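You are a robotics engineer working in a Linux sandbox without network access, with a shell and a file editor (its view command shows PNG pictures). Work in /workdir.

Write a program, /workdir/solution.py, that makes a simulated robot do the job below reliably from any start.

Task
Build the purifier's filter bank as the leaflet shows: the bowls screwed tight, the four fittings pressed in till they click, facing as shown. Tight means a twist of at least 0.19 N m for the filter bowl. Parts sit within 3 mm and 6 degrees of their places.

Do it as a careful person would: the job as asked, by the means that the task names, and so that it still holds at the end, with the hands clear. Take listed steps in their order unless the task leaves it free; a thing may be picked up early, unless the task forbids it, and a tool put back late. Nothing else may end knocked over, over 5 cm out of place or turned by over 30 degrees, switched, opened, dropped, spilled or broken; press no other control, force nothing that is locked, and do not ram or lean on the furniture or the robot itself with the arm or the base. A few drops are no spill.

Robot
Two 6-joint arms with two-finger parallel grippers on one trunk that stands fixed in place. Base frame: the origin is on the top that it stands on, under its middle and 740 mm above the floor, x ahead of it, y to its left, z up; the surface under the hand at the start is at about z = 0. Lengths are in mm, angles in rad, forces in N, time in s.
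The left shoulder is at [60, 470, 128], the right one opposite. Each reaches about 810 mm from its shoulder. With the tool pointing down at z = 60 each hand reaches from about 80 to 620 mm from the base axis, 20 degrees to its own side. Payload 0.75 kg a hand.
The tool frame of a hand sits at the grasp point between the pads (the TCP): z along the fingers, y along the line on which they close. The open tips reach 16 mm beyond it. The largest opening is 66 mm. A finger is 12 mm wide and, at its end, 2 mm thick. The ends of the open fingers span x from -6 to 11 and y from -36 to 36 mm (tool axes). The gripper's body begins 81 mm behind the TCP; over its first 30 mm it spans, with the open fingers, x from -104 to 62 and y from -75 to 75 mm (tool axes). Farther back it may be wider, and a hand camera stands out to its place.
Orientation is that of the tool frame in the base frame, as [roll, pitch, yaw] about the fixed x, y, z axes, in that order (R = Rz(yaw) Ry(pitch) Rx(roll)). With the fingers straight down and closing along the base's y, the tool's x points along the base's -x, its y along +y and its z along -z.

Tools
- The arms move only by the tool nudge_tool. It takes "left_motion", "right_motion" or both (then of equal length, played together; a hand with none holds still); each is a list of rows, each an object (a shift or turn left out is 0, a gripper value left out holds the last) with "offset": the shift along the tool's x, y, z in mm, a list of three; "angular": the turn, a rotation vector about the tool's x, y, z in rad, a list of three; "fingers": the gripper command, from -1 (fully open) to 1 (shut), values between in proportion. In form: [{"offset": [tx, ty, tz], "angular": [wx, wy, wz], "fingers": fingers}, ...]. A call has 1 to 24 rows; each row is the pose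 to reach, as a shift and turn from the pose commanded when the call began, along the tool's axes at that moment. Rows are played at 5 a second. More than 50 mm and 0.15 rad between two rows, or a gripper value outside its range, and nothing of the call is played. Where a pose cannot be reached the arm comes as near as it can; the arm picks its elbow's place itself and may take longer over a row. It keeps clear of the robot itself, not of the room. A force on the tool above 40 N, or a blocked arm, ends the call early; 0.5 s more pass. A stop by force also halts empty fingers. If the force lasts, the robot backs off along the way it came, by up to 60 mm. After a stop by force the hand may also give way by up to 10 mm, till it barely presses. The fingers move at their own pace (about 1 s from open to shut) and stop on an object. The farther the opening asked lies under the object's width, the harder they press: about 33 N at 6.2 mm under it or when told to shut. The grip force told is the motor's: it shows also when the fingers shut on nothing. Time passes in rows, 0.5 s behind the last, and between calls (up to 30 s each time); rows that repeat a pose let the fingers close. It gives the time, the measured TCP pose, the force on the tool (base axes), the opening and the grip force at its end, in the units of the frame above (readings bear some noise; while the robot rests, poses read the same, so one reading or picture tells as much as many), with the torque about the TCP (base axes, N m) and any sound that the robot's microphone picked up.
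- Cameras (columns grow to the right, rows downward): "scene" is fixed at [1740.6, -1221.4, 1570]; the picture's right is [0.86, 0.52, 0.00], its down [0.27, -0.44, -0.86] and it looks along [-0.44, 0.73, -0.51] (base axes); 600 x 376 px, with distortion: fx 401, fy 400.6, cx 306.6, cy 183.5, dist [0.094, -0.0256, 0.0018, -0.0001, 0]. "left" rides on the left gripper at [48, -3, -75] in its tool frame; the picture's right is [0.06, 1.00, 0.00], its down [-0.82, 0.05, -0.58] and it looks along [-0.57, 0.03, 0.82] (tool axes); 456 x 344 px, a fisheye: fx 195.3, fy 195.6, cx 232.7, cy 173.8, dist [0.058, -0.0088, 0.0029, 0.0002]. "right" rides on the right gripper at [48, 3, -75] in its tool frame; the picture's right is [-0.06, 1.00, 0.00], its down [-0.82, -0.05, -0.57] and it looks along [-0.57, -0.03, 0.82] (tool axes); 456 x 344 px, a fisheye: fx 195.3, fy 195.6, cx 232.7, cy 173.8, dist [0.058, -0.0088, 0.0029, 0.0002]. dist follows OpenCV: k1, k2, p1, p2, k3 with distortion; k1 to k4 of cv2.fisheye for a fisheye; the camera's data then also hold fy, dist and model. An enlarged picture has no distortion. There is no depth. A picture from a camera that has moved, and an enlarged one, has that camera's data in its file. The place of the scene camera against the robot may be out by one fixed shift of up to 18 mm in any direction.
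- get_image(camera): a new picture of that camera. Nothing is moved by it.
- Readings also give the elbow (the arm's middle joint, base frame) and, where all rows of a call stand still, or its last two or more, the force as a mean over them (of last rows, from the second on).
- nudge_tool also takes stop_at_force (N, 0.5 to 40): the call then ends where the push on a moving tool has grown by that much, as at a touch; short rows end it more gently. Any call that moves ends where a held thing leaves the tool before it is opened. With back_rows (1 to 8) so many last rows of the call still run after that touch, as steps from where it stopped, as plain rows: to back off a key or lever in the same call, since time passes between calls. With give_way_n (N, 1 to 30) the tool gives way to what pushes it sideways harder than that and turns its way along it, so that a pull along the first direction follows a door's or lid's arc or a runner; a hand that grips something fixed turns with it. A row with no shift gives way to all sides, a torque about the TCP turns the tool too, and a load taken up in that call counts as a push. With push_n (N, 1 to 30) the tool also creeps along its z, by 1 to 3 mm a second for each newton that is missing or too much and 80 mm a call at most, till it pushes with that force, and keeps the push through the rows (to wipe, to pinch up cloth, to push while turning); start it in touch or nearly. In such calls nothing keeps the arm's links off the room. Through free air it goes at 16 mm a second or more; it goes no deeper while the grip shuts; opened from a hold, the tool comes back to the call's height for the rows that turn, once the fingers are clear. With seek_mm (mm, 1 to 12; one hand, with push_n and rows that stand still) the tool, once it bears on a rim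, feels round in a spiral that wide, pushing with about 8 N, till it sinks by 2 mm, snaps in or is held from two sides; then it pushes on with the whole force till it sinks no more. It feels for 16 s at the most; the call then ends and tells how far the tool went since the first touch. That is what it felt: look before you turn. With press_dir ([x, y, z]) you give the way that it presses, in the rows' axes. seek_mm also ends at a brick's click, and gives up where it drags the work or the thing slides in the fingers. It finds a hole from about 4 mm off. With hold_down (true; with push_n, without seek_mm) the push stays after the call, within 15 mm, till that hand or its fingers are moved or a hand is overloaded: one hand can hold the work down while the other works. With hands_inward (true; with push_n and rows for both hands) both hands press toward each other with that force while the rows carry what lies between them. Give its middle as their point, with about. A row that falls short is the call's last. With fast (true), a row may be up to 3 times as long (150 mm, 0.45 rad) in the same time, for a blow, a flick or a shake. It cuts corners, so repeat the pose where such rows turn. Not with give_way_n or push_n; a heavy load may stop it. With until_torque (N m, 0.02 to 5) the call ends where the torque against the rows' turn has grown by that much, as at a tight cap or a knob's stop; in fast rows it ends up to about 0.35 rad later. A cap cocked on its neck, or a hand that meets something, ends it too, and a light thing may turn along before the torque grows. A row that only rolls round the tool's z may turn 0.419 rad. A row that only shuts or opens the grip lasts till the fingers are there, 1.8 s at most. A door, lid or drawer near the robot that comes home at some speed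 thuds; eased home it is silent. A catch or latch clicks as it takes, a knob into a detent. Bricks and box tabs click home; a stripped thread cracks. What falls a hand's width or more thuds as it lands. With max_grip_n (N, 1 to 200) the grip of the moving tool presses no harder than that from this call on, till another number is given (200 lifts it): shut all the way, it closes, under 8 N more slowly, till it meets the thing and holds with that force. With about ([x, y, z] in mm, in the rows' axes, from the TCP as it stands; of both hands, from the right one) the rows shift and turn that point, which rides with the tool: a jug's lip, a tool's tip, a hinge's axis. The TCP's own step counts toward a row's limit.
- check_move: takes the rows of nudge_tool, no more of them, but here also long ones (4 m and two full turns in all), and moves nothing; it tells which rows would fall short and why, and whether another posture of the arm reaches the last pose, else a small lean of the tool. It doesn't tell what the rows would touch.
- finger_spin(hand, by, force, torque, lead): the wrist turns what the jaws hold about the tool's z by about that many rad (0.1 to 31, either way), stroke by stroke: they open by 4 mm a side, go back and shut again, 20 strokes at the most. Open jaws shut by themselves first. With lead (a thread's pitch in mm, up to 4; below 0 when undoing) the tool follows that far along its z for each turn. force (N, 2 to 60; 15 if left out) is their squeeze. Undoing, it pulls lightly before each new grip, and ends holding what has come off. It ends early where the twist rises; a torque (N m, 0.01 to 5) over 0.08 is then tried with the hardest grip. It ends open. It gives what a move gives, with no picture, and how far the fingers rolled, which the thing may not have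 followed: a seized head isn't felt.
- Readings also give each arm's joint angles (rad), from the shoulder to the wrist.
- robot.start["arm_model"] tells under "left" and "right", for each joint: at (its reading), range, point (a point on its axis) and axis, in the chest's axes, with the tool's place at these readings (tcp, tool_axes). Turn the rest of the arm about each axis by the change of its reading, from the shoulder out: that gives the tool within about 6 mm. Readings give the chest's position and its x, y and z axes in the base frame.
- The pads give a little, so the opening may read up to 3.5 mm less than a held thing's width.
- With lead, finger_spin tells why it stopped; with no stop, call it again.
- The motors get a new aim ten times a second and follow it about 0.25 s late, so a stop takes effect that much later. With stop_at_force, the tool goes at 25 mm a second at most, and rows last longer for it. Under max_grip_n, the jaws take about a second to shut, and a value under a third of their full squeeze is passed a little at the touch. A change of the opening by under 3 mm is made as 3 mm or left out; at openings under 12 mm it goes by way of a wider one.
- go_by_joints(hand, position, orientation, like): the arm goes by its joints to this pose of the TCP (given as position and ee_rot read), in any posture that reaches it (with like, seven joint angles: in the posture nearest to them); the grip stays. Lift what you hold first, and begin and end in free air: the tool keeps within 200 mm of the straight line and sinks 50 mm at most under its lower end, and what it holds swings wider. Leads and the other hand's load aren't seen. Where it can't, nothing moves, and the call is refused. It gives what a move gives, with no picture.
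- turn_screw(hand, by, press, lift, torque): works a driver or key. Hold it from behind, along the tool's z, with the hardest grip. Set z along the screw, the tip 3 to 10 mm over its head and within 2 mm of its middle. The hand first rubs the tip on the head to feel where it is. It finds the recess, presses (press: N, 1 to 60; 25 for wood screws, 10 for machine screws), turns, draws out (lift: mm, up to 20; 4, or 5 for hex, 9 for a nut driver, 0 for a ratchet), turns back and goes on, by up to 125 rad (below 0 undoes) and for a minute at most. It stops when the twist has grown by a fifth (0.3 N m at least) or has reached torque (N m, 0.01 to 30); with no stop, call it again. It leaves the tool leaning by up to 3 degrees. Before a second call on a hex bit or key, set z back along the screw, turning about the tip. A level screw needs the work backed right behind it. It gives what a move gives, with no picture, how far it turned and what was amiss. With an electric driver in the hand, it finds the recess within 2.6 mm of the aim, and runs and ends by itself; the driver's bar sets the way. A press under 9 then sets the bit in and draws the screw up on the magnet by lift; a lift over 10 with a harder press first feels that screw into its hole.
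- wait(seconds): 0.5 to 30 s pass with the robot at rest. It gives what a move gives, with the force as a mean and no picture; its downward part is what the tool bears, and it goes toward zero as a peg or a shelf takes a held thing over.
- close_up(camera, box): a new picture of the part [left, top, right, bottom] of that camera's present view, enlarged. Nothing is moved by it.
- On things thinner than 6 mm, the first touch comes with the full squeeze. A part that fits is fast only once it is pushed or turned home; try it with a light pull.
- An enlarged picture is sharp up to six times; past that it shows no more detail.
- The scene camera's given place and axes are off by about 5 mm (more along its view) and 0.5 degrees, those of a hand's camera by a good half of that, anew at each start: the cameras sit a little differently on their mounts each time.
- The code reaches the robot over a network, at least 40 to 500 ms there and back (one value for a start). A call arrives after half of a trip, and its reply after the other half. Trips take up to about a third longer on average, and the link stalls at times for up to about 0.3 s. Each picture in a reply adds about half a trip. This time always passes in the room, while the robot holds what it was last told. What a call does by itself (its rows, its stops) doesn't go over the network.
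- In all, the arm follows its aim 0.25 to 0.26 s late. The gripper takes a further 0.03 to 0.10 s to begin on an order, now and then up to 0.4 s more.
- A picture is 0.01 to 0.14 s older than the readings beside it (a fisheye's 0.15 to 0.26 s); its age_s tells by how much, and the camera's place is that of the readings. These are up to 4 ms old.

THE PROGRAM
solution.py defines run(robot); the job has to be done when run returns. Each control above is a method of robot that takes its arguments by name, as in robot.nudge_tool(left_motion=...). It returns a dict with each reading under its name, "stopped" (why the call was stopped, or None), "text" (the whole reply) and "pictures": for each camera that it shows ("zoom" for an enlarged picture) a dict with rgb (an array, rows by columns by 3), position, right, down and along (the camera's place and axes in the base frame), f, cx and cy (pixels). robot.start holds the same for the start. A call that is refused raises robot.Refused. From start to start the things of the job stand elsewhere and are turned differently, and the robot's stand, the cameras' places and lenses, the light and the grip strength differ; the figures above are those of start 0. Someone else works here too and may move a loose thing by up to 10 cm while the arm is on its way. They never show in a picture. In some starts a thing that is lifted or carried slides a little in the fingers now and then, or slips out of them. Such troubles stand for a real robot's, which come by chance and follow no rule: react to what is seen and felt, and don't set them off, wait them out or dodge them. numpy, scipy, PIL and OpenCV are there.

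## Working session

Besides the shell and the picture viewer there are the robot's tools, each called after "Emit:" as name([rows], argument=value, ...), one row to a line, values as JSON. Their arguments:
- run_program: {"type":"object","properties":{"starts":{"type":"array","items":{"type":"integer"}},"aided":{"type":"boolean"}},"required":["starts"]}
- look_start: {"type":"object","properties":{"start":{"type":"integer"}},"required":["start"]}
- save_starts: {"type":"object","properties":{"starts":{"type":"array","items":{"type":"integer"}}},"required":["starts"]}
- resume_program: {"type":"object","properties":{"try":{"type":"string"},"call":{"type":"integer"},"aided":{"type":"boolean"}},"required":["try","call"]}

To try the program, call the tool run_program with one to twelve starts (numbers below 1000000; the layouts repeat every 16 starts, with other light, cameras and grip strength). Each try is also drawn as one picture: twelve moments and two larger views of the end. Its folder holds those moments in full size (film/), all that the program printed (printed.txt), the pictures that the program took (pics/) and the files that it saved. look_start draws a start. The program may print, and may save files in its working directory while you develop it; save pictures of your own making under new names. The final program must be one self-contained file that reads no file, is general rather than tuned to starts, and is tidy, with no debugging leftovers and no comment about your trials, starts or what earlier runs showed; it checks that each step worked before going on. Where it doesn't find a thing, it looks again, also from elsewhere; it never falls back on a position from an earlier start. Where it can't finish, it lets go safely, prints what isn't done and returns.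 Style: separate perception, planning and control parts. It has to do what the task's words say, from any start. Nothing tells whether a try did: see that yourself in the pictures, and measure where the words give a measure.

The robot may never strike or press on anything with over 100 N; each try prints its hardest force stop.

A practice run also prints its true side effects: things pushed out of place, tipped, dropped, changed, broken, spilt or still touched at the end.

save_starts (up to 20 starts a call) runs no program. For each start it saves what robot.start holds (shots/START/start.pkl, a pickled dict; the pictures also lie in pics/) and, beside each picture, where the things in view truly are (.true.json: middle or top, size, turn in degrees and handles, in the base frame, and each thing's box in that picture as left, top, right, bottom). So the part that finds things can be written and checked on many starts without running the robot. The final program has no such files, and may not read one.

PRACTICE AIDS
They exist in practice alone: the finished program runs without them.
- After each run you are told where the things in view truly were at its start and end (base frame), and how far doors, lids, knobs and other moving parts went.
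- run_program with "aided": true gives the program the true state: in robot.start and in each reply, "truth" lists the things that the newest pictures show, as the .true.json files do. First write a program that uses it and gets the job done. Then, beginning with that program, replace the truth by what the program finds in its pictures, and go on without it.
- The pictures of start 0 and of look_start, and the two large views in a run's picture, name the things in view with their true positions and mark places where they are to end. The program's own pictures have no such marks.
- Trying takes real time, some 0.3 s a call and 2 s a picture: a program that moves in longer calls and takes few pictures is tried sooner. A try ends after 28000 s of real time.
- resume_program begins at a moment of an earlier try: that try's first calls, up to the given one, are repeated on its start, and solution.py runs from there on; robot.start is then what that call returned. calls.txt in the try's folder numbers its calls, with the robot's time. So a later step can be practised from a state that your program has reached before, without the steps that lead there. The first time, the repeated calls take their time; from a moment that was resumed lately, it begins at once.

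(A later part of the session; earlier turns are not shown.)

```bash
cd /workdir && cat src/70_scout.py src/45_tracking.py dev/recorder.py dev/fake.py
```

```text
# ======================================================================================
# Skills: getting about and looking
# ======================================================================================

# The views of the head from which an arm is calibrated: distance, heading, lean and roll.
CALIBRATION_VIEWS = [(230, 0.5, 0.15, 0.2), (190, 0.7, 0.55, 0.0), (190, 0.0, 0.75, 0.6),
                     (130, -0.3, 0.3, -0.3), (130, -0.1, 0.1, 0.9), (130, 0.6, 0.3, -0.6)]
SPARE_VIEWS = [(250, 0.0, 0.3, 0.0), (200, 0.4, 0.4, 0.5), (160, 0.2, 0.5, -0.4), (160, 0.3, 0.2, 0.4)]
HEAD_GUESS = upright((460, 0, 0))
HEAD_CORNERS = [(x, y, COLLAR_TOP) for x in (-55, 60) for y in (-135, 135)]
USUAL_CAST = np.array([0.0, 0.0, -0.02])   # the tint of the head's white for which the colours are told apart
TRAY_PLACES = [(400, 260), (560, 260), (560, 450), (400, 470)]
SEARCH_PLACES = [(x, y, 0) for x in (330, 470, 610) for y in range(-600, 601, 200)]


class Scout:
    """Takes the hands to where they have to be, and looks through their cameras."""

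    def __init__(self, world, arms):
        self.world, self.arms = world, arms
        self.planner, self.tracker = Planner(world, arms), Tracker(world)

    # -- getting about -------------------------------------------------------------------

    def transfer(self, arm, goal, opening=None):
        arm.follow(self.planner.path(arm, goal, opening or 0), rest=2, opening=opening)
        if not arm.in_step:
            arm.travel(goal)

    def park(self, arm):
        if np.linalg.norm(arm.tool.p - parking(arm).p) > 40:
            self.transfer(arm, parking(arm))

    def go(self, arm, goal, opening=None):
        """Takes one hand to a pose, with the other one out of its way."""
        self.park(self.planner.other(arm))
        self.transfer(arm, goal, opening)

    def go_to_see(self, arm, target, *way):
        """Points a hand at a target, if there is room for that."""
        tool = viewpoint(arm, target, *way)
        if self.planner.room().clearance(arm, tool, FULL_OPENING, load=arm.load) < 7:
            return False
        with suppress(Trouble):
            self.go(arm, tool, None if arm.load else FULL_OPENING)
            return True
        return False

    # -- the first look round ------------------------------------------------------------

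    def calibrate(self):
        """Finds the head, and from several views of it the errors of both arms."""
        sightings = []
        for arm in self.arms:
            arm.travel(Pose((350, arm.sign * 430, 300), tool_axes(0, 0.1)))
        for arm in self.arms:
            casts = []
            for way in CALIBRATION_VIEWS + SPARE_VIEWS:
                if len(casts) < len(CALIBRATION_VIEWS):
                    self.sight_head(arm, way, sightings, casts)
            if len(casts) < 4:
                raise Trouble(f"the {arm.side} hand does not find the filter head")
            arm.cast = np.median(casts, axis=0) - USUAL_CAST
            note('cast', arm.side, (100 * arm.cast).round())  #dev
            arm.move(Pose((350, arm.sign * 330, 280), tool_axes(-arm.sign * 0.4, 0.2)))

    def sight_head(self, arm, way, sightings, casts):
        """Adds what one more view of the head tells about an arm and its camera."""
        head = self.world.head or HEAD_GUESS
        arm.move(viewpoint(arm, head.at(Z * COLLAR_TOP), *way), rest=2)
        view = arm.look(head.at(HEAD_CORNERS), 15 if casts else 45)
        body, fit = uncertain(HEAD.shape, head, 4, 4, 4, 0.02, 0.02, 0.02), Fit()
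        if len(casts) >= 2:
            fit = fit_body(view, body, (), (14, 10, 6, 4, 3))
        if not is_met(fit, 0.55):
            body, fit = find_head(view) or (body, fit)
        if is_met(fit, 0.5):
            sightings.append(Sighting.of(arm.model, view.q, view, body, fit))
            casts.append(colour_cast(view, body.pose))
            guess = self.world.head or upright(body.pose.p * [1, 1, 0], body.pose.yaw)
            self.world.head = calibrate([other.model for other in self.arms], sightings, guess)[0]
            note('calib', arm.side, fit.count, round(fit.share, 2), self.world.head.p, round(self.world.head.yaw / DEG, 1))  #dev

    def survey(self):
        """Looks at the leaflet and over both trays."""
        views = {}
        for arm in self.arms:
            tools = [Pose((420, arm.sign * 330, 300), tool_axes(-arm.sign * 1.9, 0.55))]
            tools += [viewpoint(arm, np.array([x, arm.sign * y, 0.0]), 290) for x, y in TRAY_PLACES]
            views[arm] = [self.wide_view(arm, tool) for tool in tools]
            arm.move(parking(arm), speed=Arm.FAST)
        self.tracker.find_leaflet([view for arm in self.arms for view in views[arm][:2]])
        for lean in (0.4, 0.7):
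            if not self.world.leaflet:
                tools = [Pose((480, arm.sign * 280, 320), tool_axes(-arm.sign * 2.1, lean)) for arm in self.arms]
                self.tracker.find_leaflet([self.wide_view(arm, tool) for arm, tool in zip(self.arms, tools)])
        if not self.world.leaflet:
            raise Trouble("the leaflet is not found, so the arms cannot keep clear of it")
        for arm, kinds in zip(self.arms, TRAYS):
            parts = [part for part in self.world.parts if part.kind in kinds]
            area = np.sort([[260, arm.sign * 100], [700, arm.sign * 620]], axis=0)
            self.tracker.find_parts(views[arm], parts, area, True)
        self.tracker.note_trays()

    @staticmethod
    def wide_view(arm, tool):
        arm.move(tool, speed=230, rest=2)
        return arm.look()

    # -- looking again -------------------------------------------------------------------

    def hunt(self, part):
        """Searches for a missing part, beginning where it is likely to be."""
        near = np.array([470, 330 if part.kind in TRAYS[0] else -400, 0]) if part.near is None else part.near
        places = sorted(SEARCH_PLACES, key=lambda place: np.linalg.norm((place - near)[:2]))
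        for place in np.array([near * [1, 1, 0], *places], float):
            arm, views = self.arms[int(place[1] < 0)], []
            for way in ((-0.3, 0.2, 0.0), (0.5, 0.2, 0.5), (0.1, 0.1, 0.0), (0.8, 0.4, 0.0)):
                if len(views) < 2 and self.go_to_see(arm, place, 270, *way):
                    views.append(arm.look())
            if views:
                self.tracker.find_parts(views, [part], [place[:2] - 130, place[:2] + 130], False)
            if part.pose:
                return
        raise Hopeless(f"the {part.kind.name} is not found")

    def see_head(self, arm, seat=(0, 0)):
        """The head's pose as an arm sees it round a seat."""
        near = np.clip([(seat[0] + x, seat[1] + y, COLLAR_TOP) for x in (-85, 85) for y in (-95, 95)],
                       (-55, -140, 0), (65, 140, COLLAR_TOP))
        pose = self.tracker.follow_head(arm.look(self.world.head.at(near), 6), arm.load)
        pose = pose or self.tracker.follow_head(arm.look(), arm.load)
        if not pose:
            raise HeadLost("the filter head is not where it was")
        return pose

    def refind_head(self):
        """Looks for the head from above, first where it was and then all over."""
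        for arm, way in product(self.arms, SPARE_VIEWS[:2]):
            if self.go_to_see(arm, self.world.head.at(Z * 90), *way):
                view = arm.look(self.world.head.at(HEAD_CORNERS), 45)
                if self.tracker.follow_head(view, arm.load):
                    return
                old, found = self.world.head, find_head(view)
                self.world.head = upright(found[0].pose.p * [1, 1, 0], found[0].pose.yaw) if found else old
                if found and self.tracker.follow_head(view, arm.load):
                    return
                self.world.head = old
        raise Hopeless("the filter head is not found")

    def see_part(self, arm, part, anywhere=False):
        """Whether a part is where it is believed to be. The belief is refined if so."""
        head = self.see_head(arm, part.seat) if part.seat else None
        pose = self.world.pose_of(part)
        skin = pose.at(part.kind.shape.skin)
        if part.seat and part.kind.facing is not None:
            skin = np.vstack([skin, circle(pose.at(Z * 30), Z, 22, 8)])
        rises = (DECK - pose.p[2], TUBE_TOP - pose.p[2]) if anywhere else (-5, 5)
        view = arm.look(np.vstack([skin + Z * rise for rise in rises]), 14)
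        return self.tracker.follow_seated(view, head, part, anywhere) if part.seat else self.tracker.follow_loose(view, part)

    def look_round(self, arm, part):
        """Whether a part is where it is believed to be, as seen from one of several sides."""
        anywhere, looks = part.kind is SEAL and bool(part.seat), 0
        middle = self.world.head.at((*part.seat, 85)) if anywhere else self.world.pose_of(part).at(part.kind.middle)
        for other, heading in product((arm, self.planner.other(arm)), (0.0, 0.7, -0.5)):
            if looks < 3 and self.go_to_see(other, middle, 110 + part.kind.height / 2, heading, 0.15):
                looks += 1
                if self.see_part(other, part, anywhere):
                    return True
        return False

    def examine(self, arm, part):
        return self.see_part(arm, part) or self.look_round(arm, part)

    def confirm(self, arm, part):
        """Makes sure that a part is where it is believed to be."""
        if not self.examine(arm, part):
            if not part.seat:
                self.tracker.doubt(part)
            self.world.lose(part, self.world.pose_of(part).at(part.kind.middle))
            raise Trouble(f"the {part.kind.name} is not where it should be")

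    def watch(self, arm, part):
        """Makes sure that a hand on its way to a part sees it, and much as it was."""
        before = part.pose
        if not self.see_part(arm, part):
            self.confirm(arm, part)
            raise Trouble(f"the {part.kind.name} was hard to see")
        if np.linalg.norm(before.twist_to(part.pose)[3:]) > 14 * DEG:
            raise Trouble(f"the {part.kind.name} has turned")

    def check_load(self, arm):
        """Sees how the held part lies in the hand."""
        load = arm.load
        seen = self.tracker.follow_load(arm.look((arm.tool @ load.hold).at(load.part.kind.shape.skin), 12), load)
        if not seen and not arm.grips(load.width):
            arm.load = None
            self.world.lose(load.part, arm.tool.p)
            raise Trouble(f"the {load.part.kind.name} has slipped out")
# --------------------------------------------------------------------------------------
# Keeping the world up to date
# --------------------------------------------------------------------------------------

# The match from which on a search believes in a thing, in the order in which they are searched for.
LEAST_MATCH = {SEAL: 0.45, OUTLET: 0.14, INLET: 0.12, STOPPER: 0.3, CAP: 0.35, MINERAL: 0.38, CARBON: 0.38,
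               TUBE: 0.38, GAUGE: 0.28, SEDIMENT: 0.4, BOWL: 0.2}
# The share of its edges from which on a part counts as seen, if not the usual one, and as beyond doubt.
LEAST_SHARE, SURE_SHARE = {BOWL: 0.33, INLET: 0.56, OUTLET: 0.56, SEAL: 0.5}, 0.68
LEAFLET_AREA = [[200, -220], [440, 220]]


def rests(kind, as_laid_out):
    """The ways in which a kind of part may rest: as on its tray, or in any way."""
    yaws = [0] if kind.facing is None else kind.facing / DEG + np.arange(-20, 21 if as_laid_out else 340, 20)
    found = [Rest(Pose(Z * (HOLDER_FLOOR if kind.clicks else TRAY_TOP)), np.array(yaws) * DEG)]
    if kind is BOWL or not as_laid_out:
        yaws = np.arange(0, 180 if kind.reversible else 360, 9 if kind.height > 70 else 20) * DEG
        found += [Rest(pose, yaws, 5.0 if kind.height > 70 else 3.5) for pose in kind.lying(TRAY_TOP / 2)]
    return found


def is_met(fit, share, count=20):
    return fit.count >= count and fit.share >= share


def shown(view, kind, pose):
    """How well a view bears out, by colour and edges, that a kind of thing has a pose."""
    return float(match([Clues(view)], kind, pose, np.zeros((1, 3)), 0.6)[0])


def is_seen(view, kind, body, fit):
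    return is_met(fit, LEAST_SHARE.get(kind, 0.4), 12) and shown(view, kind, body.pose) > (0.08 if kind is BOWL else 0.18)


def likeliest(view, kind, guesses, others=()):
    """The pose of a part that a view bears out best, or None. The first guess has the benefit of
    the doubt, and the others are tried only while none fits well."""
    best = (0.0, None)
    for rank, body in enumerate(guesses):
        prior = body.pose  #dev
        fit = locate(view, body, others)
        note('  fit', kind.name, view.index, rank, fit.count, round(fit.share, 2), prior.twist_to(body.pose) * [1, 1, 1, 57, 57, 57], 'match', round(shown(view, kind, body.pose), 2)) if rank < 2 else None  #dev
        if is_seen(view, kind, body, fit):
            best = max(best, (fit.share - 0.05 * (rank > 0), body.pose), key=lambda pair: pair[0])
        if best[0] > SURE_SHARE:
            break
    return best[1]


class Tracker:
    """Brings the world up to date from views."""

    def __init__(self, world):
        self.world = world
        self.doubted = []    # the places at which a close look did not find a part
        self.phantoms = []   # those at which that happened twice

    def doubt(self, part):
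        body = self.world.body_of(part)
        if any(np.linalg.norm(body.pose.p - point) < 10 for point in self.doubted):
            self.phantoms.append(body)
        self.doubted.append(body.pose.p)

    def find_leaflet(self, views):
        clues = [Clues(view, self.world.bodies()) for view in views]
        found = search(clues, LEAFLET, [Rest(Pose(), np.arange(-30, 31, 4) * DEG, 9.0)], LEAFLET_AREA, least=0.3)
        note('leaflet', [(round(s, 2), p.p, round(p.yaw / DEG)) for s, p in found])  #dev
        self.world.leaflet = found[0][1] if found else None

    def find_parts(self, views, parts, area, as_laid_out):
        """Searches an area for missing parts."""
        clues = [Clues(view, self.world.bodies() + self.phantoms) for view in views]
        for kind, least in LEAST_MATCH.items():
            wanted = [part for part in parts if part.kind is kind]
            found = search(clues, kind, rests(kind, as_laid_out), area, len(wanted), least) if wanted else []
            if wanted: note('found', kind.name, len(wanted), [(round(s, 2), p.p.round(), round(p.axis[2], 1)) for s, p in found])  #dev
            for part, (_, pose) in zip(wanted, found):
                self.world.set(part, pose)

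    def note_trays(self):
        """Takes the trays' pegs, holders and middles from the parts as they are laid out."""
        world = self.world
        standing = [part for part in world.parts if part.pose and part.pose.axis[2] > 0.7]
        world.holders = [Body(HOLDER if part.kind.clicks else PEG, part.pose) for part in standing
                         if part.kind.clicks or part.kind is TUBE]
        rows = [[part.pose.p for part in standing if part.kind in kinds] for kinds in ((SEAL,), (SEDIMENT, CARBON, MINERAL))]
        world.clearings = [np.median(row, axis=0) for row in rows if row]

    def follow_head(self, view, load=None):
        """The head's pose as a view has it, which takes in the errors that the arm has there, or None.
        Where little of it shows, that has to fit the better."""
        world = self.world
        others = world.part_bodies() + ([Body(load.part.kind.shape, view.tool @ load.hold)] if load else [])
        count = len(visible_edges(view, Body(HEAD.shape, world.head), others)[0])
        for shift, yaw in ((3, 0.015), (12, 0.08)) if count >= 45 else ((1.5, 0.007),):
            body = uncertain(HEAD.shape, world.head, shift, shift, 1, 0.004, 0.004, yaw)
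            fit = locate(view, body, others)
            note('head', view.index, fit.count, round(fit.share, 2), world.head.twist_to(body.pose) * [1, 1, 1, 57, 57, 57])  #dev
            if is_met(fit, 0.42, 40) or is_met(fit, 0.58, 12):
                world.head = upright(body.pose.p * [1, 1, 0], body.pose.yaw)
                return body.pose
        return world.head if count < 14 else None

    def follow_loose(self, view, part):
        """Whether a part that rests on a tray or the table is still about where it was."""
        kind, lies = part.kind, part.pose.axis[2] < 0.7
        tilt, yaw = (0.02, 0.1) if lies else (0.01, 0.0 if kind.facing is None else 0.15)
        body = uncertain(kind.shape, part.pose, 4, 4, 1.5, tilt, tilt, yaw, frame=Pose(part.pose.at(kind.middle)))
        pose = likeliest(view, kind, [body], self.world.bodies(part))
        note('loose', kind.name, view.index, pose and part.pose.twist_to(pose) * [1, 1, 1, 57, 57, 57])  #dev
        if pose:
            self.world.set(part, pose if lies else upright(pose.p, pose.yaw))
        return bool(pose)

    def follow_seated(self, view, head, part, anywhere=False):
        """Whether a part is on its seat of the head as this arm sees that. It may sit askew, a fitting
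        may have turned, and a seal may be anywhere along its tube."""
        kind, z = part.kind, part.pose.p[2]
        ways = [(z, 0, 0.015, 2.5), (z, 0, 0.1, 4)]
        if kind.facing is not None:
            ways += [(z, yaw, 0.015, 2.5) for yaw in sorted(range(-160, 181, 20), key=abs)[1:]]
        if kind is SEAL and anywhere:
            ways += [(height, 0, 0.1, 4) for height in np.arange(kind.home, TUBE_TOP, 12)]
        spin = 0.0 if kind.facing is None else 0.12
        guesses = (uncertain(kind.shape, head @ upright((*part.seat, height), part.pose.yaw + yaw * DEG),
                             0.6 + 6 * tilt, 0.6 + 6 * tilt, rise, tilt, tilt, spin) for height, yaw, tilt, rise in ways)
        others = [other for other in self.world.with_head_at(head).bodies(part) if kind is not BOWL or other.shape is HEAD.shape]
        pose = likeliest(view, kind, guesses, others)
        if pose:
            part.pose = head.inverse() @ pose
        note('seated', kind.name, view.index, pose and (part.pose.p - [*part.seat, 0], part.pose.axis[:2] * 57, 'yaw', round(part.pose.yaw / DEG, 1)))  #dev
        return bool(pose)

    def follow_load(self, view, load):
        """Whether a held part is in the hand, and how it lies there."""
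        kind, spin = load.part.kind, 0.02 if load.part.kind.facing is None else 0.05
        guesses = (uncertain(kind.shape, view.tool @ load.hold, 2.5 * scale, 0.6, 2.5 * scale, 0.02, 0.06 * scale, spin * scale,
                             frame=view.tool @ Pose(Z * 5)) for scale in (0.7, 3))
        pose = likeliest(view, kind, guesses)
        hold = pose and view.tool.inverse() @ pose
        note('load', kind.name, view.index, pose and load.hold.twist_to(hold) * [1, 1, 1, 57, 57, 57])  #dev
        if hold and any(kind.shape.contains(hold.local(point), 8) for point in PADS):
            load.hold = hold
            return True
        return False

import pickle, time, traceback, builtins
np.set_printoptions(suppress=True,linewidth=220,precision=1)
LOG=[]; OUT=open('out.txt','w'); ARMS=[]; VIEWS=[]; FITS=[]; T0=time.time(); NOW=[0.]
def say(*a):
    a=[str(x).replace("np.float64","").replace("array","") for x in a]
    builtins.print(f'[{len(LOG)} {NOW[0]:.0f}s]',*a,file=OUT,flush=True)
note=say
def print(*a):
    say('PRINT',*a)
    if not str(a[0]).startswith('While'): builtins.print(*a)
_call=Link.call
def _logged(self,name,**k):
    t=time.time(); r=_call(self,name,**k); NOW[0]=r.get('time',NOW[0])
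    LOG.append((name,k,{a:b for a,b in r.items() if a not in('pictures','text')},{a.side:(a.commanded.p,a.commanded.R) for a in ARMS},time.time()-t))
    if r.get('stopped'): say('STOPPED',name,r['stopped'])
    extra=[l for l in r['text'].split('\n') if l and not l.startswith(('time','left_','right_','chest','left joints','right joints','taken','stops so far','head pan')) and 'times; it has' not in l]
    if extra: say('TEXT',extra)
    return r
Link.call=_logged
_init=Arm.__init__
def _init2(self,*a,**k): _init(self,*a,**k); ARMS.append(self)
Arm.__init__=_init2
_look=Arm.look
def _look2(self,*a,**k):
    v=_look(self,*a,**k)
    VIEWS.append(dict(call=len(LOG),side=self.side,png=cv2.imencode('.png',np.clip(v.rgb.round(),0,255).astype(np.uint8))[1],f=v.f,cx=v.centre[0],cy=v.centre[1],p=v.pose.p,R=v.pose.R,q=v.q,tool=(v.tool.p,v.tool.R),opening=self.opening,truth=LOG[-1][2].get('truth')))
    v.index=len(VIEWS)-1
    return v
Arm.look=_look2
SHAPES={id(k.shape):k.name for k in (HEAD,LEAFLET,*LEAST_MATCH)}; SHAPES[id(HOLDER)]='HOLDER'; SHAPES[id(PEG)]='PEG'
_locate=locate
def locate(view,body,others=(),*a,**k):
    prior=body.pose; fit=_locate(view,body,others,*a,**k)
    FITS.append(dict(view=view.index,who=traceback.extract_stack(limit=2)[0].name,name=SHAPES.get(id(body.shape)),prior=(prior.p,prior.R),spread=body.spread,pose=(body.pose.p,body.pose.R),count=fit.count,share=fit.share,others=[(SHAPES.get(id(o.shape)),o.pose.p,o.pose.R) for o in others]))
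    return fit
def dump():
    pickle.dump(dict(log=LOG,views=VIEWS,fits=FITS,errors={a.side:a.model.errors for a in ARMS},mounts={a.side:(a.model.nominal_mount.p,a.model.nominal_mount.R) for a in ARMS}),open('log.pkl','wb'))
    say('real time',round(time.time()-T0),'cpu',round(time.process_time()),'pictures',len(VIEWS))
def tr(r,name): return [t for t in r['truth'] if t['name']==name]
# ---- states for resuming
OPT=dict(RESUME=None,STOP_AT=None,MAX_TIME=1e9,MAX_TROUBLES=1e9,PUT_BACK=True)
class Abort(BaseException): pass
JOB=[]
def _p(p): return None if p is None else (p.p,p.R)
def _u(p): return None if p is None else Pose(*p)
def save_state():
    j=JOB[0]; w=j.world; st=j.arms[0].link.robot.start
    pickle.dump(dict(start={k:v for k,v in st.items() if k!='truth'},head=_p(w.head),leaflet=_p(w.leaflet),parts=[(_p(p.pose),p.seat,p.done,p.near,p.clicked,p.turned) for p in w.parts],
        holders=[(b.shape is PEG,_p(b.pose)) for b in w.holders],clearings=w.clearings,home=_p(j.home),working=_p(j.working_place),
        arms=[(a.model.errors,a.sag,_p(a.commanded),a.in_step,a.cast) for a in j.arms]),open(f'state_{len(LOG)+OFFSET[0]}.pkl','wb'))
OFFSET=[0]
def note(*a):
    say(*a)
    if a[0] in ('MOVE','PUSH','stroke'): save_state()
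    if a[0]=='=== STEP':
        save_state()
        if OPT['STOP_AT'] and OPT['STOP_AT'] in ' '.join(map(str,a[1:])): raise Abort()
    if NOW[0]>OPT['MAX_TIME']: raise Abort()
_jinit=Job.__init__
def _jinit2(self,robot): _jinit(self,robot); JOB.append(self)
Job.__init__=_jinit2
class Proxy:
    def __init__(self,robot,start): self._r,self.start=robot,start
    def __getattr__(self,n): return getattr(self._r,n)
def resumed(robot,path):
    s=pickle.load(open('/workdir/runs/'+path,'rb')); j=Job(Proxy(robot,s['start'])); w=j.world
    OFFSET[0]=int(path.split('_')[-1].split('.')[0])
    w.head,w.leaflet,w.clearings,j.home,j.working_place=_u(s['head']),_u(s['leaflet']),s['clearings'],_u(s['home']),_u(s['working'])
    for p,(pose,seat,done,near,*more) in zip(w.parts,s['parts']): p.pose,p.seat,p.done,p.near,p.clicked,p.turned=_u(pose),seat,done,near,*(more or (False,0.))
    w.holders=[Body(PEG if peg else HOLDER,_u(p)) for peg,p in s['holders']]
    for a,(e,sag,c,step,*cast) in zip(j.arms,s["arms"]): a.model.errors,a.sag,a.commanded,a.in_step,a.cast=e,sag,_u(c),step,(cast or [np.zeros(3)])[0]
    j.arms[0].link.call('wait',seconds=0.5)
    return j
def recorded(f):
    def g(robot):
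        try:
            if OPT['RESUME']:
                j=resumed(robot,OPT['RESUME'])
                if OPT.get('EXPERIMENT'): OPT['EXPERIMENT'](j)
                else:
                    try: (j.work_through(STEPS),j.persist('checking',j.inspect),j.work_through(STEPS)) if any(p.done for p in j.world.parts) else j.build()
                    except (Trouble,Hopeless) as t: print(f'Giving up: {t}.')
                    j.tidy_up(); j.report()
            else: f(robot)
        except Abort: say('ABORTED')
        except Exception: say(traceback.format_exc()); builtins.print('EXCEPTION')
        dump()
    return g
"""runs the whole job against a kinematic fake: fake.py start.."""
import sys,time,pickle,types,os
sys.path[:0]=['/workdir','/workdir/dev']
import lib
from lib import *
from tools import load
np.set_printoptions(suppress=True,linewidth=200,precision=1)
class Fake:
    class Refused(Exception): pass
    def __init__(s,k):
        s.start=load(k); s.r=dict(s.start); s.t=0; s.calls=0; s.pics=0; s.least={}
        s.kin={d:Kinematics(np.add(s.start['chest position'],s.start['arm_model'][d]['point'][1])) for d in ('left','right')}
        s.cmd={d:Pose(s.r[d+'_position'],Rotation.from_euler('xyz',s.r[d+'_ee_rot']).as_matrix()) for d in s.kin}
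        s.q={d:s.kin[d].inverse(s.cmd[d]) for d in s.kin}
    def to(s,d,pose):
        s.cmd[d]=pose; aim=s.kin[d].inverse(pose)+Arm.SAG
        assert s.kin[d].stretch(pose)<604,('reach',s.kin[d].stretch(pose))
        s.q[d]=np.clip(s.q[d],aim-Arm.BAND,aim+Arm.BAND); p=s.kin[d].forward(s.q[d])
        s.r[d+'_position']=p.p; s.r[d+'_ee_rot']=Rotation.from_matrix(p.R).as_euler('xyz')
    def reply(s,dt): s.t+=dt; s.calls+=1; s.r.update(stopped=None,time=s.t); return dict(s.r)
    def go_by_joints(s,hand,position,orientation): s.to(hand,Pose(position,Rotation.from_euler('xyz',orientation).as_matrix())); return s.reply(2)
    def nudge_tool(s,**k):
        for d in s.kin:
            base=s.cmd[d]; last=base
            for row in k.get(d+'_motion',[]):
                p=base@Pose(row['offset'],turn(row['angular'])); tw=last.twist_to(p); last=p
                assert np.linalg.norm(tw[:3])<50 and np.linalg.norm(tw[3:])<.15
                s.to(d,p); n=len(k[d+'_motion'])
                if 'fingers' in row: s.r[d+'_grip_width']=33*(1-row['fingers']) or s.width-1.3
        return s.reply(.8+.2*n)
def main(k):
    robot=Fake(k); job=Job(robot); w=job.world; d=pickle.load(open(f'/workdir/dev/world{k}.pkl','rb')); sc=job.scout
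    def calib():
        w.head=Pose(*d['head'])
        for a in job.arms: a.travel(parking(a))
    def survey():
        w.leaflet=Pose(*d['leaflet'])
        for n,p,R in d['parts']: next(x for x in w.parts if x.kind.name==n and x.pose is None).pose=Pose(p,R)
        sc.tracker.note_trays()
    def pic(r):
        def f(*a,**k): robot.pics+=1; robot.t+=.5; return r(*a)
        return f
    sc.calibrate=calib; sc.survey=survey; sc.see_head=pic(lambda *a:w.head); sc.see_part=pic(lambda *a:True); sc.check_load=pic(lambda *a:None)
    take=job.fitter.take; tighten=job.fitter.tighten; count=[0]
    def take2(m,s): robot.width=m.grasp.width; take(m,s)
    def tighten2(p): robot.width=53; count[0]=p; tighten(p)
    job.fitter.take=take2; job.fitter.tighten=tighten2
    def twist(self): return .7 if count[0].turned>915*DEG else .05
    Arm.twist=property(twist)
    def push(self,goal,most): self.lower(goal); return True
    Descent.push=push
    down=job.fitter.push_down
    def down2(m): robot.width=32; down(m); m.part.done=True; m.part.pose=upright((*m.part.seat,25))
    job.fitter.push_down=down2
    path=job.planner.path
    def path2(arm,goal,op):
        qs=path(arm,goal,op); room=job.planner.room_with_other_arm(arm)
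        c=[room.clearance(arm,arm.model.tool(q),max(op,arm.opening),load=arm.load) for q in qs]
        if min(c)<min(c[0],c[-1],12)-1.5 or min(c)<3 or len(qs)>45: print('   path',arm.side,len(qs),'clear',round(min(c),1),round(c[0],1),round(c[-1],1),last[0])
        return qs
    job.planner.path=path2; last=[None]
    def note(*a):
        if a[0].startswith('==='): last[0]=a[1:3]
        if VERB and a[0].startswith(('MOVE','slide','===','stroke','PUSH')) or a[0] in('stroke','forks') or a[0] in('MOVE','PUSH') and a[1]>5 or a[0].startswith('slide'): print(last[0],*a)
    lib.note=note; t=time.time()
    try: job.prepare(); job.build()
    except (Trouble,Hopeless) as e: print('GIVE UP',last[0],e)
    job.tidy_up(); job.report(); print(k,'sim',round(robot.t),'calls',robot.calls,'pics',robot.pics,'cpu',round(time.time()-t),flush=True)
for k in sys.argv[1:]:
    VERB=k.endswith('v'); main(int(k.strip('v')))
```

```bash
cd /workdir && cat src/60_planning.py src/22_hand.py
```

```text
# ======================================================================================
# Planning
# ======================================================================================

BACK_OFF = 55.0   # how far a hand stands back along its axis before and after a grasp
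HOVER = 13.0      # how far a part stands over its seat while it is looked at
LIFT = 32.0       # how far a part is raised straight up from where it stood
LEAST_ROOM, TIGHT_ROOM = 1.0, -1.0   # the room to spare round a hand as a rule, and at a pinch
WORKING_X = 405.0


class Room:
    """The space that some bodies take up."""

    def __init__(self, bodies):
        solids = [(*body.pose.at([a, b]), radius) for body in bodies for a, b, radius in body.shape.solids]
        a, b, self.radii = (np.array(column) for column in zip(*solids, (-Z * 999, -Z * 998, 0)))
        self.starts, self.axes, self.lengths = a, unit(b - a), np.linalg.norm(b - a, axis=1)
        faces = [np.c_[f[:, :3] @ body.pose.R.T, f[:, 3] - f[:, :3] @ body.pose.R.T @ body.pose.p]
                 for body in bodies for f in body.shape.faces] + [np.array([[0, 0, 1, 999]])]
        self.faces, self.firsts = np.vstack(faces), np.cumsum([0] + [len(f) for f in faces[:-1]])

    def distances(self, points):
        heights = points @ self.axes.T - (self.starts * self.axes).sum(1)
        squares = (points ** 2).sum(1)[:, None] - 2 * points @ self.starts.T + (self.starts ** 2).sum(1)
        radial = np.sqrt(np.maximum(squares - heights ** 2, 0)) - self.radii
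        axial = np.maximum(-heights, heights - self.lengths) - 0.6
        rounds = np.maximum(radial, axial)
        rounds = np.where((radial > 0) & (axial > 0), np.hypot(radial, axial), rounds)
        blocks = np.maximum.reduceat(points @ self.faces[:, :3].T + self.faces[:, 3], self.firsts, axis=1)
        return np.minimum(rounds.min(1), blocks.min(1))

    def hand_clearance(self, tool, opening):
        points, needs = hand_points(round(opening))
        return float((self.distances(tool.at(points)) - needs).min())

    def clearance(self, arm, tool, opening, floor=TRAY_RIM, load=None):
        """The least room round an arm and its load; that round its links counts half. The fingertips
        may go down to a floor, which is known well; all else keeps above a tray's rim round that floor."""
        points, needs = hand_points(round(opening))
        heights = tool.at(points)[:, 2] - needs - np.where(points[:, 2] > -12, floor - 3, min(floor + 8, TRAY_RIM))
        links, radii = arm.kinematics.links(tool)
        least = min(self.hand_clearance(tool, opening), heights.min(), (self.distances(links) - radii).min() / 2,
                    links[-1, 2] - 60)
        if load:
            skin = (tool @ load.hold).at(load.part.kind.shape.skin)
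            least = min(least, self.distances(skin).min(), skin[:, 2].min() - TRAY_RIM)
        return float(least)


def posture_cost(arm, tool):
    """How awkward a pose is for an arm, without bound where it cannot be taken."""
    kinematics = arm.kinematics
    stretch = kinematics.stretch(tool)
    if stretch > 594:
        return np.inf
    q = arm.model.readings(tool)
    if q[4] < 0.3 or np.any(q < kinematics.LOW + 0.08) or np.any(q > kinematics.HIGH - 0.08):
        return np.inf
    return (max(stretch - 545, 0) / 25) ** 2 + (q[3] / 1.6) ** 2 + (q[5] / 2.5) ** 2 + (max(0.7 - q[4], 0) / 0.4) ** 2


def crowding_cost(clearance, least=LEAST_ROOM):
    return np.inf if clearance < least else (max(9 - clearance, 0) / 3.3) ** 2


def backed(tool, distance=BACK_OFF):
    return tool.shifted(-distance * tool.axis)


def clear_of(kind, tool):
    """The poses by which a hand leaves a part. From a seal, the fingers first go straight up."""
    return [tool.shifted(Z * 9), backed(tool.shifted(Z * 9), BACK_OFF - 9)] if kind is SEAL else [backed(tool)]


def opened(width, stand):
    """The opening with which a part is met or left: narrow on the crowded head, else wide."""
    return min(width + (9 if stand.seat else 15), FULL_OPENING)


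def cheapest(options, further_cost):
    """Of pairs of first cost and option, the pair that is least once a further cost is added."""
    best = (np.inf, None)
    for cost, option in sorted(options, key=lambda pair: pair[0]):
        if cost >= best[0]:
            break
        best = min(best, (cost + further_cost(option), option), key=lambda pair: pair[0])
    return best


@dataclass(eq=False)
class Stand:
    """Where a part stands or is to stand: poses that are as good as each other, how far it goes
    straight up from there to get clear, and its seat if that is on the head. A final stand is
    one at which it is pressed home."""

    poses: list
    rise: float = LIFT
    seat: tuple = None
    final: bool = False


@dataclass
class Move:
    """One carry of a part: the arm, the pose to which its grasp refers, and where the part goes."""

    cost: float
    arm: Arm = None
    part: Part = None
    pose: Pose = None
    grasp: Grasp = None
    target: Stand = None


class Planner:
    """Chooses grasps, postures and paths that keep the arms clear of the world and of each other."""

    REGRASP_COST = 5.0

    def __init__(self, world, arms):
        self.world, self.arms, self.least_room = world, arms, LEAST_ROOM

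    def other(self, arm):
        return self.arms[1 - self.arms.index(arm)]

    def room(self, but=None):
        return Room(self.world.bodies(but))

    def room_with_other_arm(self, arm):
        other = self.other(arm)
        elbow, wrist = other.kinematics.chain(other.kinematics.inverse(other.tool))[2][2:4]
        bodies = [Body(hand_shape(round(other.opening)), other.tool), Body(Shape(solids=[(elbow, wrist, 42)]), Pose())]
        return Room(self.world.bodies() + bodies)

    # -- stands --------------------------------------------------------------------------

    def stand_of(self, part):
        rise = part.kind.entries[0] + HOVER - part.pose.p[2] if part.seat else LIFT
        return Stand(part.kind.alike(self.world.pose_of(part)), rise, part.seat)

    def stand_on(self, kind, seat, final=True, yaw=None):
        z = TUBE_TOP + 5 if kind is SEAL else LOOSE if kind.clicks and not final else kind.home
        pose = self.world.head @ upright((*seat, z), (kind.facing or 0.0) if yaw is None else yaw)
        return Stand(kind.alike(pose), kind.entries[0] + HOVER - z, seat, final)

    def stations(self, part):
        """The stands at which a part can be put down to be taken again in another way."""
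        kind, world, yaws = part.kind, self.world, np.arange(0, 360, 30) * DEG
        taken = [other.seat for other in world.parts if other is not part]
        seats = [seat for seat in (PORTS if kind.clicks else SOCKETS if kind is TUBE else []) if seat not in taken]
        stands = [self.stand_on(kind, seat, False, yaw) for seat in ([part.seat] if part.clicked else seats)
                  for yaw in (yaws + 15 * DEG if kind.facing is not None else [0.0])]
        if part.clicked:
            return stands
        points = world.clearings + list(world.head.at([(112, y, 0) for y in (-30, 0, 30, 60)]))
        poses = [Pose(point) for point in points if kind.radius > 15]
        if part.pose and part.pose.axis[2] < 0.7:
            poses += [part.pose.turned_about(part.pose.at(kind.middle), Z * yaw) for yaw in yaws[1:]]
        if not kind.clicks:
            poses += [upright(point, yaw) @ pose for point in world.clearings for yaw in yaws for pose in kind.lying(0)]
        room = self.room(part)
        return stands + [Stand(kind.alike(pose)) for pose in poses if room.distances(pose.at(kind.shape.skin)).min() > 8]

    # -- picking and placing -------------------------------------------------------------

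    def access(self, arm, kind, stand, grasp, room, least_room):
        """The cost of the best way for an arm to be at a stand with a grasp, and the part's pose then."""
        floor = min(stand.poses[0].at(kind.shape.skin)[:, 2].min() - 1, TRAY_RIM)

        def postures(pose):
            tool = pose @ grasp.tool
            cost = posture_cost(arm, tool) if tool.axis[2] < -0.3 else np.inf
            if cost < np.inf:
                cost = max(cost, posture_cost(arm, backed(tool)), posture_cost(arm, tool.shifted(Z * stand.rise)))
            return cost

        def crowding(pose):
            tool, least = pose @ grasp.tool, np.inf
            steps = [(backed(tool, d), opened(grasp.width, stand)) for d in (0, 18, 36, BACK_OFF)]
            steps += [(tool.shifted(Z * z), grasp.width) for z in np.linspace(0, stand.rise, int(stand.rise / 25) + 2)]
            for step, opening in steps:
                least = min(least, room.clearance(arm, step, opening, floor))
                if least < least_room:
                    break
            return crowding_cost(least, least_room)

        return cheapest([(postures(pose), pose) for pose in stand.poses], crowding)

    def pushing(self, part):
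        """The best way to push a seal down its tube."""
        world, kind = self.world, part.kind
        room = Room([Body(LEAFLET.shape, world.leaflet)]
                    + [world.body_of(other) for other in world.parts if other.pose and other.seat != part.seat])
        stand = Stand(kind.alike(world.head @ upright((*part.seat, kind.home))), TUBE_TOP + HOVER - kind.home, part.seat)
        pushes = SEAL_SLIDES if part.pose.p[2] > kind.home + 6 else SEAL_PRESSES
        ways = [(*self.access(arm, kind, stand, push, room, self.least_room), arm, push)
                for arm, push in product(self.arms, pushes)]
        cost, pose, arm, push = min(ways, key=lambda way: way[0] + way[3].cost)
        return Move(cost, arm, part, pose, push, stand) if cost < np.inf else Move(cost)

    def route(self, part, target):
        """The first carry of the best way to get a part to a stand, straight or by a station."""
        kind, room, source = part.kind, self.room(part), self.stand_of(part)
        ways = list(product(self.arms, kind.grasps))

        @lru_cache(None)
        def access(stand, arm, grasp):
            return self.access(arm, kind, stand, grasp, room, self.least_room)

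        def carry(start, end, bound):
            """The best arm and grasp from one stand to another, the first of which is weighed first."""
            options = [(grasp.cost + access(start, arm, grasp)[0], (arm, grasp)) for arm, grasp in ways]
            return cheapest([option for option in options if option[0] < bound], lambda way: access(end, *way)[0])

        (cost, way), end = carry(source, target, np.inf), target
        if cost > self.REGRASP_COST:
            for station in self.stations(part):
                first, first_way = carry(source, station, cost - self.REGRASP_COST)
                if first < np.inf:
                    total = self.REGRASP_COST + first + carry(target, station, cost - self.REGRASP_COST - first)[0]
                    if total < cost:
                        cost, way, end = total, first_way, station
        if cost == np.inf:
            return Move(cost)
        arm, grasp = way
        return Move(cost, arm, part, access(source, arm, grasp)[1], grasp, end)

    def landing(self, arm, stands):
        """Of some stands, the one at which an arm best puts down its load, and the load's pose there."""
        load, room = arm.load, self.room()
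        grasp = Grasp(load.hold.inverse(), load.width)
        options = [(*self.access(arm, load.part.kind, stand, grasp, room, TIGHT_ROOM), stand) for stand in stands]
        cost, pose, stand = min(options, key=lambda option: option[0], default=(np.inf, None, None))
        return (stand, pose) if cost < np.inf else None

    # -- shifting the head ---------------------------------------------------------------

    def forks(self, goal, world=None):
        """For each arm a way to straddle the head so that it can be slid to a pose, or None."""
        world = world or self.world
        start = world.head
        heads = [start.twisted(start.twist_to(goal) * share) for share in np.linspace(0, 1, 5)]
        rooms = [Room(world.with_head_at(head).bodies()) for head in heads]
        choice = WALL_FORKS + (BOWL_FORKS if all(world.is_done(BOWL, seat) for seat in SOCKETS) else [])
        found = []
        for arm in self.arms:
            def crowding(fork):
                steps = [(room, head @ fork.tool) for room, head in zip(rooms, heads)]
                steps += [(room, backed(tool, d)) for room, tool in (steps[0], steps[-1]) for d in (25, BACK_OFF)]
                return crowding_cost(min(room.clearance(arm, tool, fork.width) for room, tool in steps))

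            options = [(fork.cost + max(posture_cost(arm, backed(head @ fork.tool, d))
                                        for head, d in product((start, goal), (0, BACK_OFF))), fork)
                       for fork in choice if fork.tool.p[1] * arm.sign > 0]
            found.append(cheapest(options, crowding)[1])
        return found if all(found) else None

    def working_place(self):
        """The nearest place to the robot, down to where both arms reach all seats well, to which the
        head can be slid without touching the leaflet, and from which it can be slid back once built."""
        head, leaflet = self.world.head, Room([Body(LEAFLET.shape, self.world.leaflet)])
        built = copy(self.world)
        built.parts = [Part(kind, upright((*seat, kind.home), kind.facing or 0.0), seat, True) for kind, seat in STEPS]
        back = np.linspace((WALL_X - 2, -150, 2), (WALL_X - 2, 150, 2), 16)
        for x in np.arange(min(WORKING_X, head.p[0]), head.p[0] + 1, 5):
            goal = upright((x, head.p[1], 0))
            if leaflet.distances(goal.at(back)).min() > 10 and self.forks(goal) and self.forks(goal, built):
                return goal
        return head

    # -- screwing ------------------------------------------------------------------------

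    def stroke(self, part):
        """The best arm and grasp for turning a bowl, with the yaws between which it can swing. The
        steeper the hand stands, the better it feels the twist."""
        room, best = self.room(part), (np.inf, None)
        for arm, grasp in product(self.arms, grasps((0, 0, 97), 53, [0], (0, 8, 15, 22, 30, 40), 6.0)):
            toward = bearing(self.world.pose_of(part).p - arm.kinematics.shoulder) - self.world.head.yaw

            def fits(yaw):
                tools = [self.world.head @ upright((*part.seat, z), yaw) @ grasp.tool for z in (BOWL.home, THREAD_START)]
                return (all(posture_cost(arm, tool) < 2.6 for tool in [*tools, backed(tools[1])])
                        and room.clearance(arm, tools[0], FULL_OPENING) > 4)

            ends = [list(takewhile(fits, toward + way * np.arange(0, 126, 5) * DEG))[-1:] for way in (1, -1)]
            if all(ends) and ends[0][0] - ends[1][0] > 0.5:
                (first,), (last,) = ends
                best = min(best, (3.0 / (first - last) + 2.5 * lean_of(grasp.tool), (arm, grasp, first, last)),
                           key=lambda pair: pair[0])
        return best[1]

    # -- paths ---------------------------------------------------------------------------

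    def path(self, arm, goal, opening):
        """Joint readings, one a row, that take an arm to a pose: straight up, across by the
        joints and straight down, as low as leaves enough room."""
        room, start = self.room_with_other_arm(arm), arm.tool
        opening = max(opening, arm.opening)

        def clearance(tool):
            return room.clearance(arm, tool, opening, load=arm.load)

        ends = [(tool.p, clearance(tool)) for tool in (start, goal)]
        best = (-np.inf, None, None)
        for height, middle in product((0, 110, 150, 190, 240, 300), (False, True)):
            vias = [within_reach(arm, tool.shifted(Z * max(height - tool.p[2], 0))) for tool in (start, goal)]
            if middle:
                halfway = (vias[0].p + vias[1].p) / 2
                vias.insert(1, within_reach(arm, vias[0].twisted(vias[0].twist_to(vias[1]) / 2).shifted(
                    Z * 30 + X * max(420 - halfway[0], 0))))
            qs = arm.line(start, vias[0], arm.FAST)
            for a, b in zip(vias, vias[1:]):
                qs += arm.arc(a, b)
            qs += arm.line(vias[-1], goal, arm.FAST)
            if any(q[4] < 0.15 or np.any(q < arm.kinematics.LOW) or np.any(q > arm.kinematics.HIGH) for q in qs):
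                continue
            tools = [arm.model.tool(q) for q in in_steps(qs, 2)]
            found = np.array([clearance(tool) for tool in tools])
            wanted = [min([18] + [free + 0.25 * np.linalg.norm(tool.p - p) for p, free in ends]) for tool in tools]
            spare = (found - wanted).min()
            if spare > -1.5:
                return qs
            best = max(best, (spare, found.min(), qs), key=lambda option: option[0])
        if best[2] is None or best[1] < min(2, *(free - 1 for _, free in ends)):
            raise Trouble(f"the {arm.side} arm has no clear way")
        return best[2]


def in_steps(qs, count):
    return qs[:1] + [a + (b - a) * (i + 1) / count for a, b in zip(qs, qs[1:]) for i in range(count)]


def parking(arm):
    return Pose((330, arm.sign * 440, 290), tool_axes(0, 0.1))


def viewpoint(arm, target, distance, heading=0.0, lean=0.2, roll=0.0):
    """A pose from which a hand points at a target, leaning further where it has to reach."""
    for lean in np.arange(lean, 1.15, 0.03):
        axes = tool_axes(bearing(target - arm.kinematics.shoulder) + arm.sign * heading, lean) @ turn(-Z * arm.sign * roll)
        tool = Pose(target - axes[:, 2] * distance, axes)
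        if arm.kinematics.stretch(tool) < 580:
            break
    return within_reach(arm, tool)


def within_reach(arm, tool, stretch=594.0):
    """A pose drawn toward the shoulder till the arm reaches it."""
    while arm.kinematics.stretch(tool) > stretch:
        tool = tool.shifted(4 * unit((arm.kinematics.shoulder - tool.p + arm.kinematics.HAND * tool.axis) * [1, 1, 0.1]))
    return tool
# --------------------------------------------------------------------------------------
# The hand, in the tool's frame
# --------------------------------------------------------------------------------------

FULL_OPENING = 66.0
# Sections of a finger: z, least and greatest x, and its inner and outer face beyond the opening.
FINGER = np.array([[15.5, -2.5, 7.5, 0.0, 2.0], [0.0, -9.0, 12.0, 1.3, 9.5], [-35.0, -24.0, 21.0, 4.3, 25.0],
                   [-50.0, -29.0, 30.0, 5.6, 29.0], [-60.0, -24.0, 26.0, 6.5, 29.0], [-75.0, -19.0, 22.0, 6.5, 29.0]])
TIP_X, TIP_Z, TIP_HALF_WIDTH = 2.5, 15.5, 5.0
PADS = np.array([[TIP_X, 0.0, z] for z in (-5.0, 5.0, TIP_Z)])
# Boxes round the rail, its plate, the two cameras and the wrist: the spans of x, y and z.
HAND_BOXES = [((-18, 18), (-75, 75), (-102, -75)), ((-32, 30), (-45, 45), (-104, -94)),
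              ((37, 61), (-11, 11), (-94, -73)), ((-112, -58), (-22, 22), (-140, -96)),
              ((-38, 28), (-30, 30), (-200, -104))]


def finger_section(z, opening, side, grown=0.0, count=2):
    low, high, inner, outer = (np.interp(-z, -FINGER[:, 0], column) for column in FINGER.T[1:])
    return np.array([[x, side * (opening / 2 + y), z] for x in np.linspace(low - grown, high + grown, count)
                     for y in (inner - grown, outer + grown)])


def finger_pieces(opening, grown=0.0):
    return [np.vstack([finger_section(z + grown, opening, side, grown) for z in pair])
            for side in (-1, 1) for pair in zip(FINGER[:-1, 0], FINGER[1:, 0])]


def box_points(spans, step):
    """Points on the faces of a box."""
    axes = [np.linspace(low, high, int((high - low) / step) + 2) for low, high in spans]
    grid = np.array(list(product(*axes)))
    return grid[((grid == grid.min(0)) | (grid == grid.max(0))).any(1)]


@lru_cache(None)
def hand_shape(opening):
    shape = Shape(blocks=finger_pieces(opening))
    for spans in HAND_BOXES:
        shape.block(*spans)
    return shape


@lru_cache(None)
def hand_points(opening):
    """Points on the hand, each with the room that it needs round it."""
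    fingers = np.vstack([finger_section(z, opening, side, count=3 if z > -15 else 4)
                         for z in (15.5, 8, 0, -10, -20, -35, -50, -62) for side in (-1, 1)])
    body = np.vstack([box_points(spans, 17 if spans[2][0] > -150 else 34) for spans in HAND_BOXES])
    points = np.vstack([fingers, body])
    return points, np.interp(-points[:, 2], [-12, 0, 70], [0, 0.7, 4])


@dataclass(eq=False)
class Grasp:
    """The tool's pose in a thing's frame, the thing's width between the jaws, and how poor a
    choice it is."""

    tool: Pose
    width: float
    cost: float = 0.0


def grasps(point, width, headings, leans, pad=3.0, above=-99.0, cost=0.0):
    """Grasps with level jaws that hold a point of a thing at z = pad of the tool, or nearer to the
    tips where these have to stay above some height of the thing. Angles are in degrees."""
    found = []
    for heading, lean in product(headings, leans):
        R, depth = tool_axes(heading * DEG, lean * DEG), pad
        if abs(lean) < 80:
            free = point[2] - above - TIP_HALF_WIDTH * abs(np.sin(lean * DEG))
            depth = max(pad, TIP_Z - free / np.cos(lean * DEG))
        awkward = ((abs(lean) - 15) / 40) ** 2 + 0.7 * (lean < 0)
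        found.append(Grasp(Pose(point - R @ [TIP_X, 0, depth], R), width, cost + awkward))
    return found


def corner_grasps(point, width):
    """Leaning grasps in which the lowest corners of the fingertips lie beside a point."""
    return [Grasp(Pose(point - R @ (TIP_X + TIP_HALF_WIDTH, 0, TIP_Z), R), width, (lean / 25) ** 2)
            for lean in (10, 16, 22, 28, 34, 40) for R in [tool_axes(0, lean * DEG)]]


def rim_grasps(point, width, headings, leans, pad, cost):
    """Grasps across a cylinder that lies along x, for which the jaws need not be level."""
    found = []
    for heading, lean, side in product(headings, leans, (1, -1)):
        fingers = tool_axes(heading * DEG, lean * DEG)[:, 2]
        jaws = side * unit(np.cross(X, fingers))
        R = np.array([np.cross(jaws, fingers), jaws, fingers]).T
        found.append(Grasp(Pose(point - R @ [TIP_X, 0, pad], R), width, cost + (lean / 60) ** 2))
    return found
```

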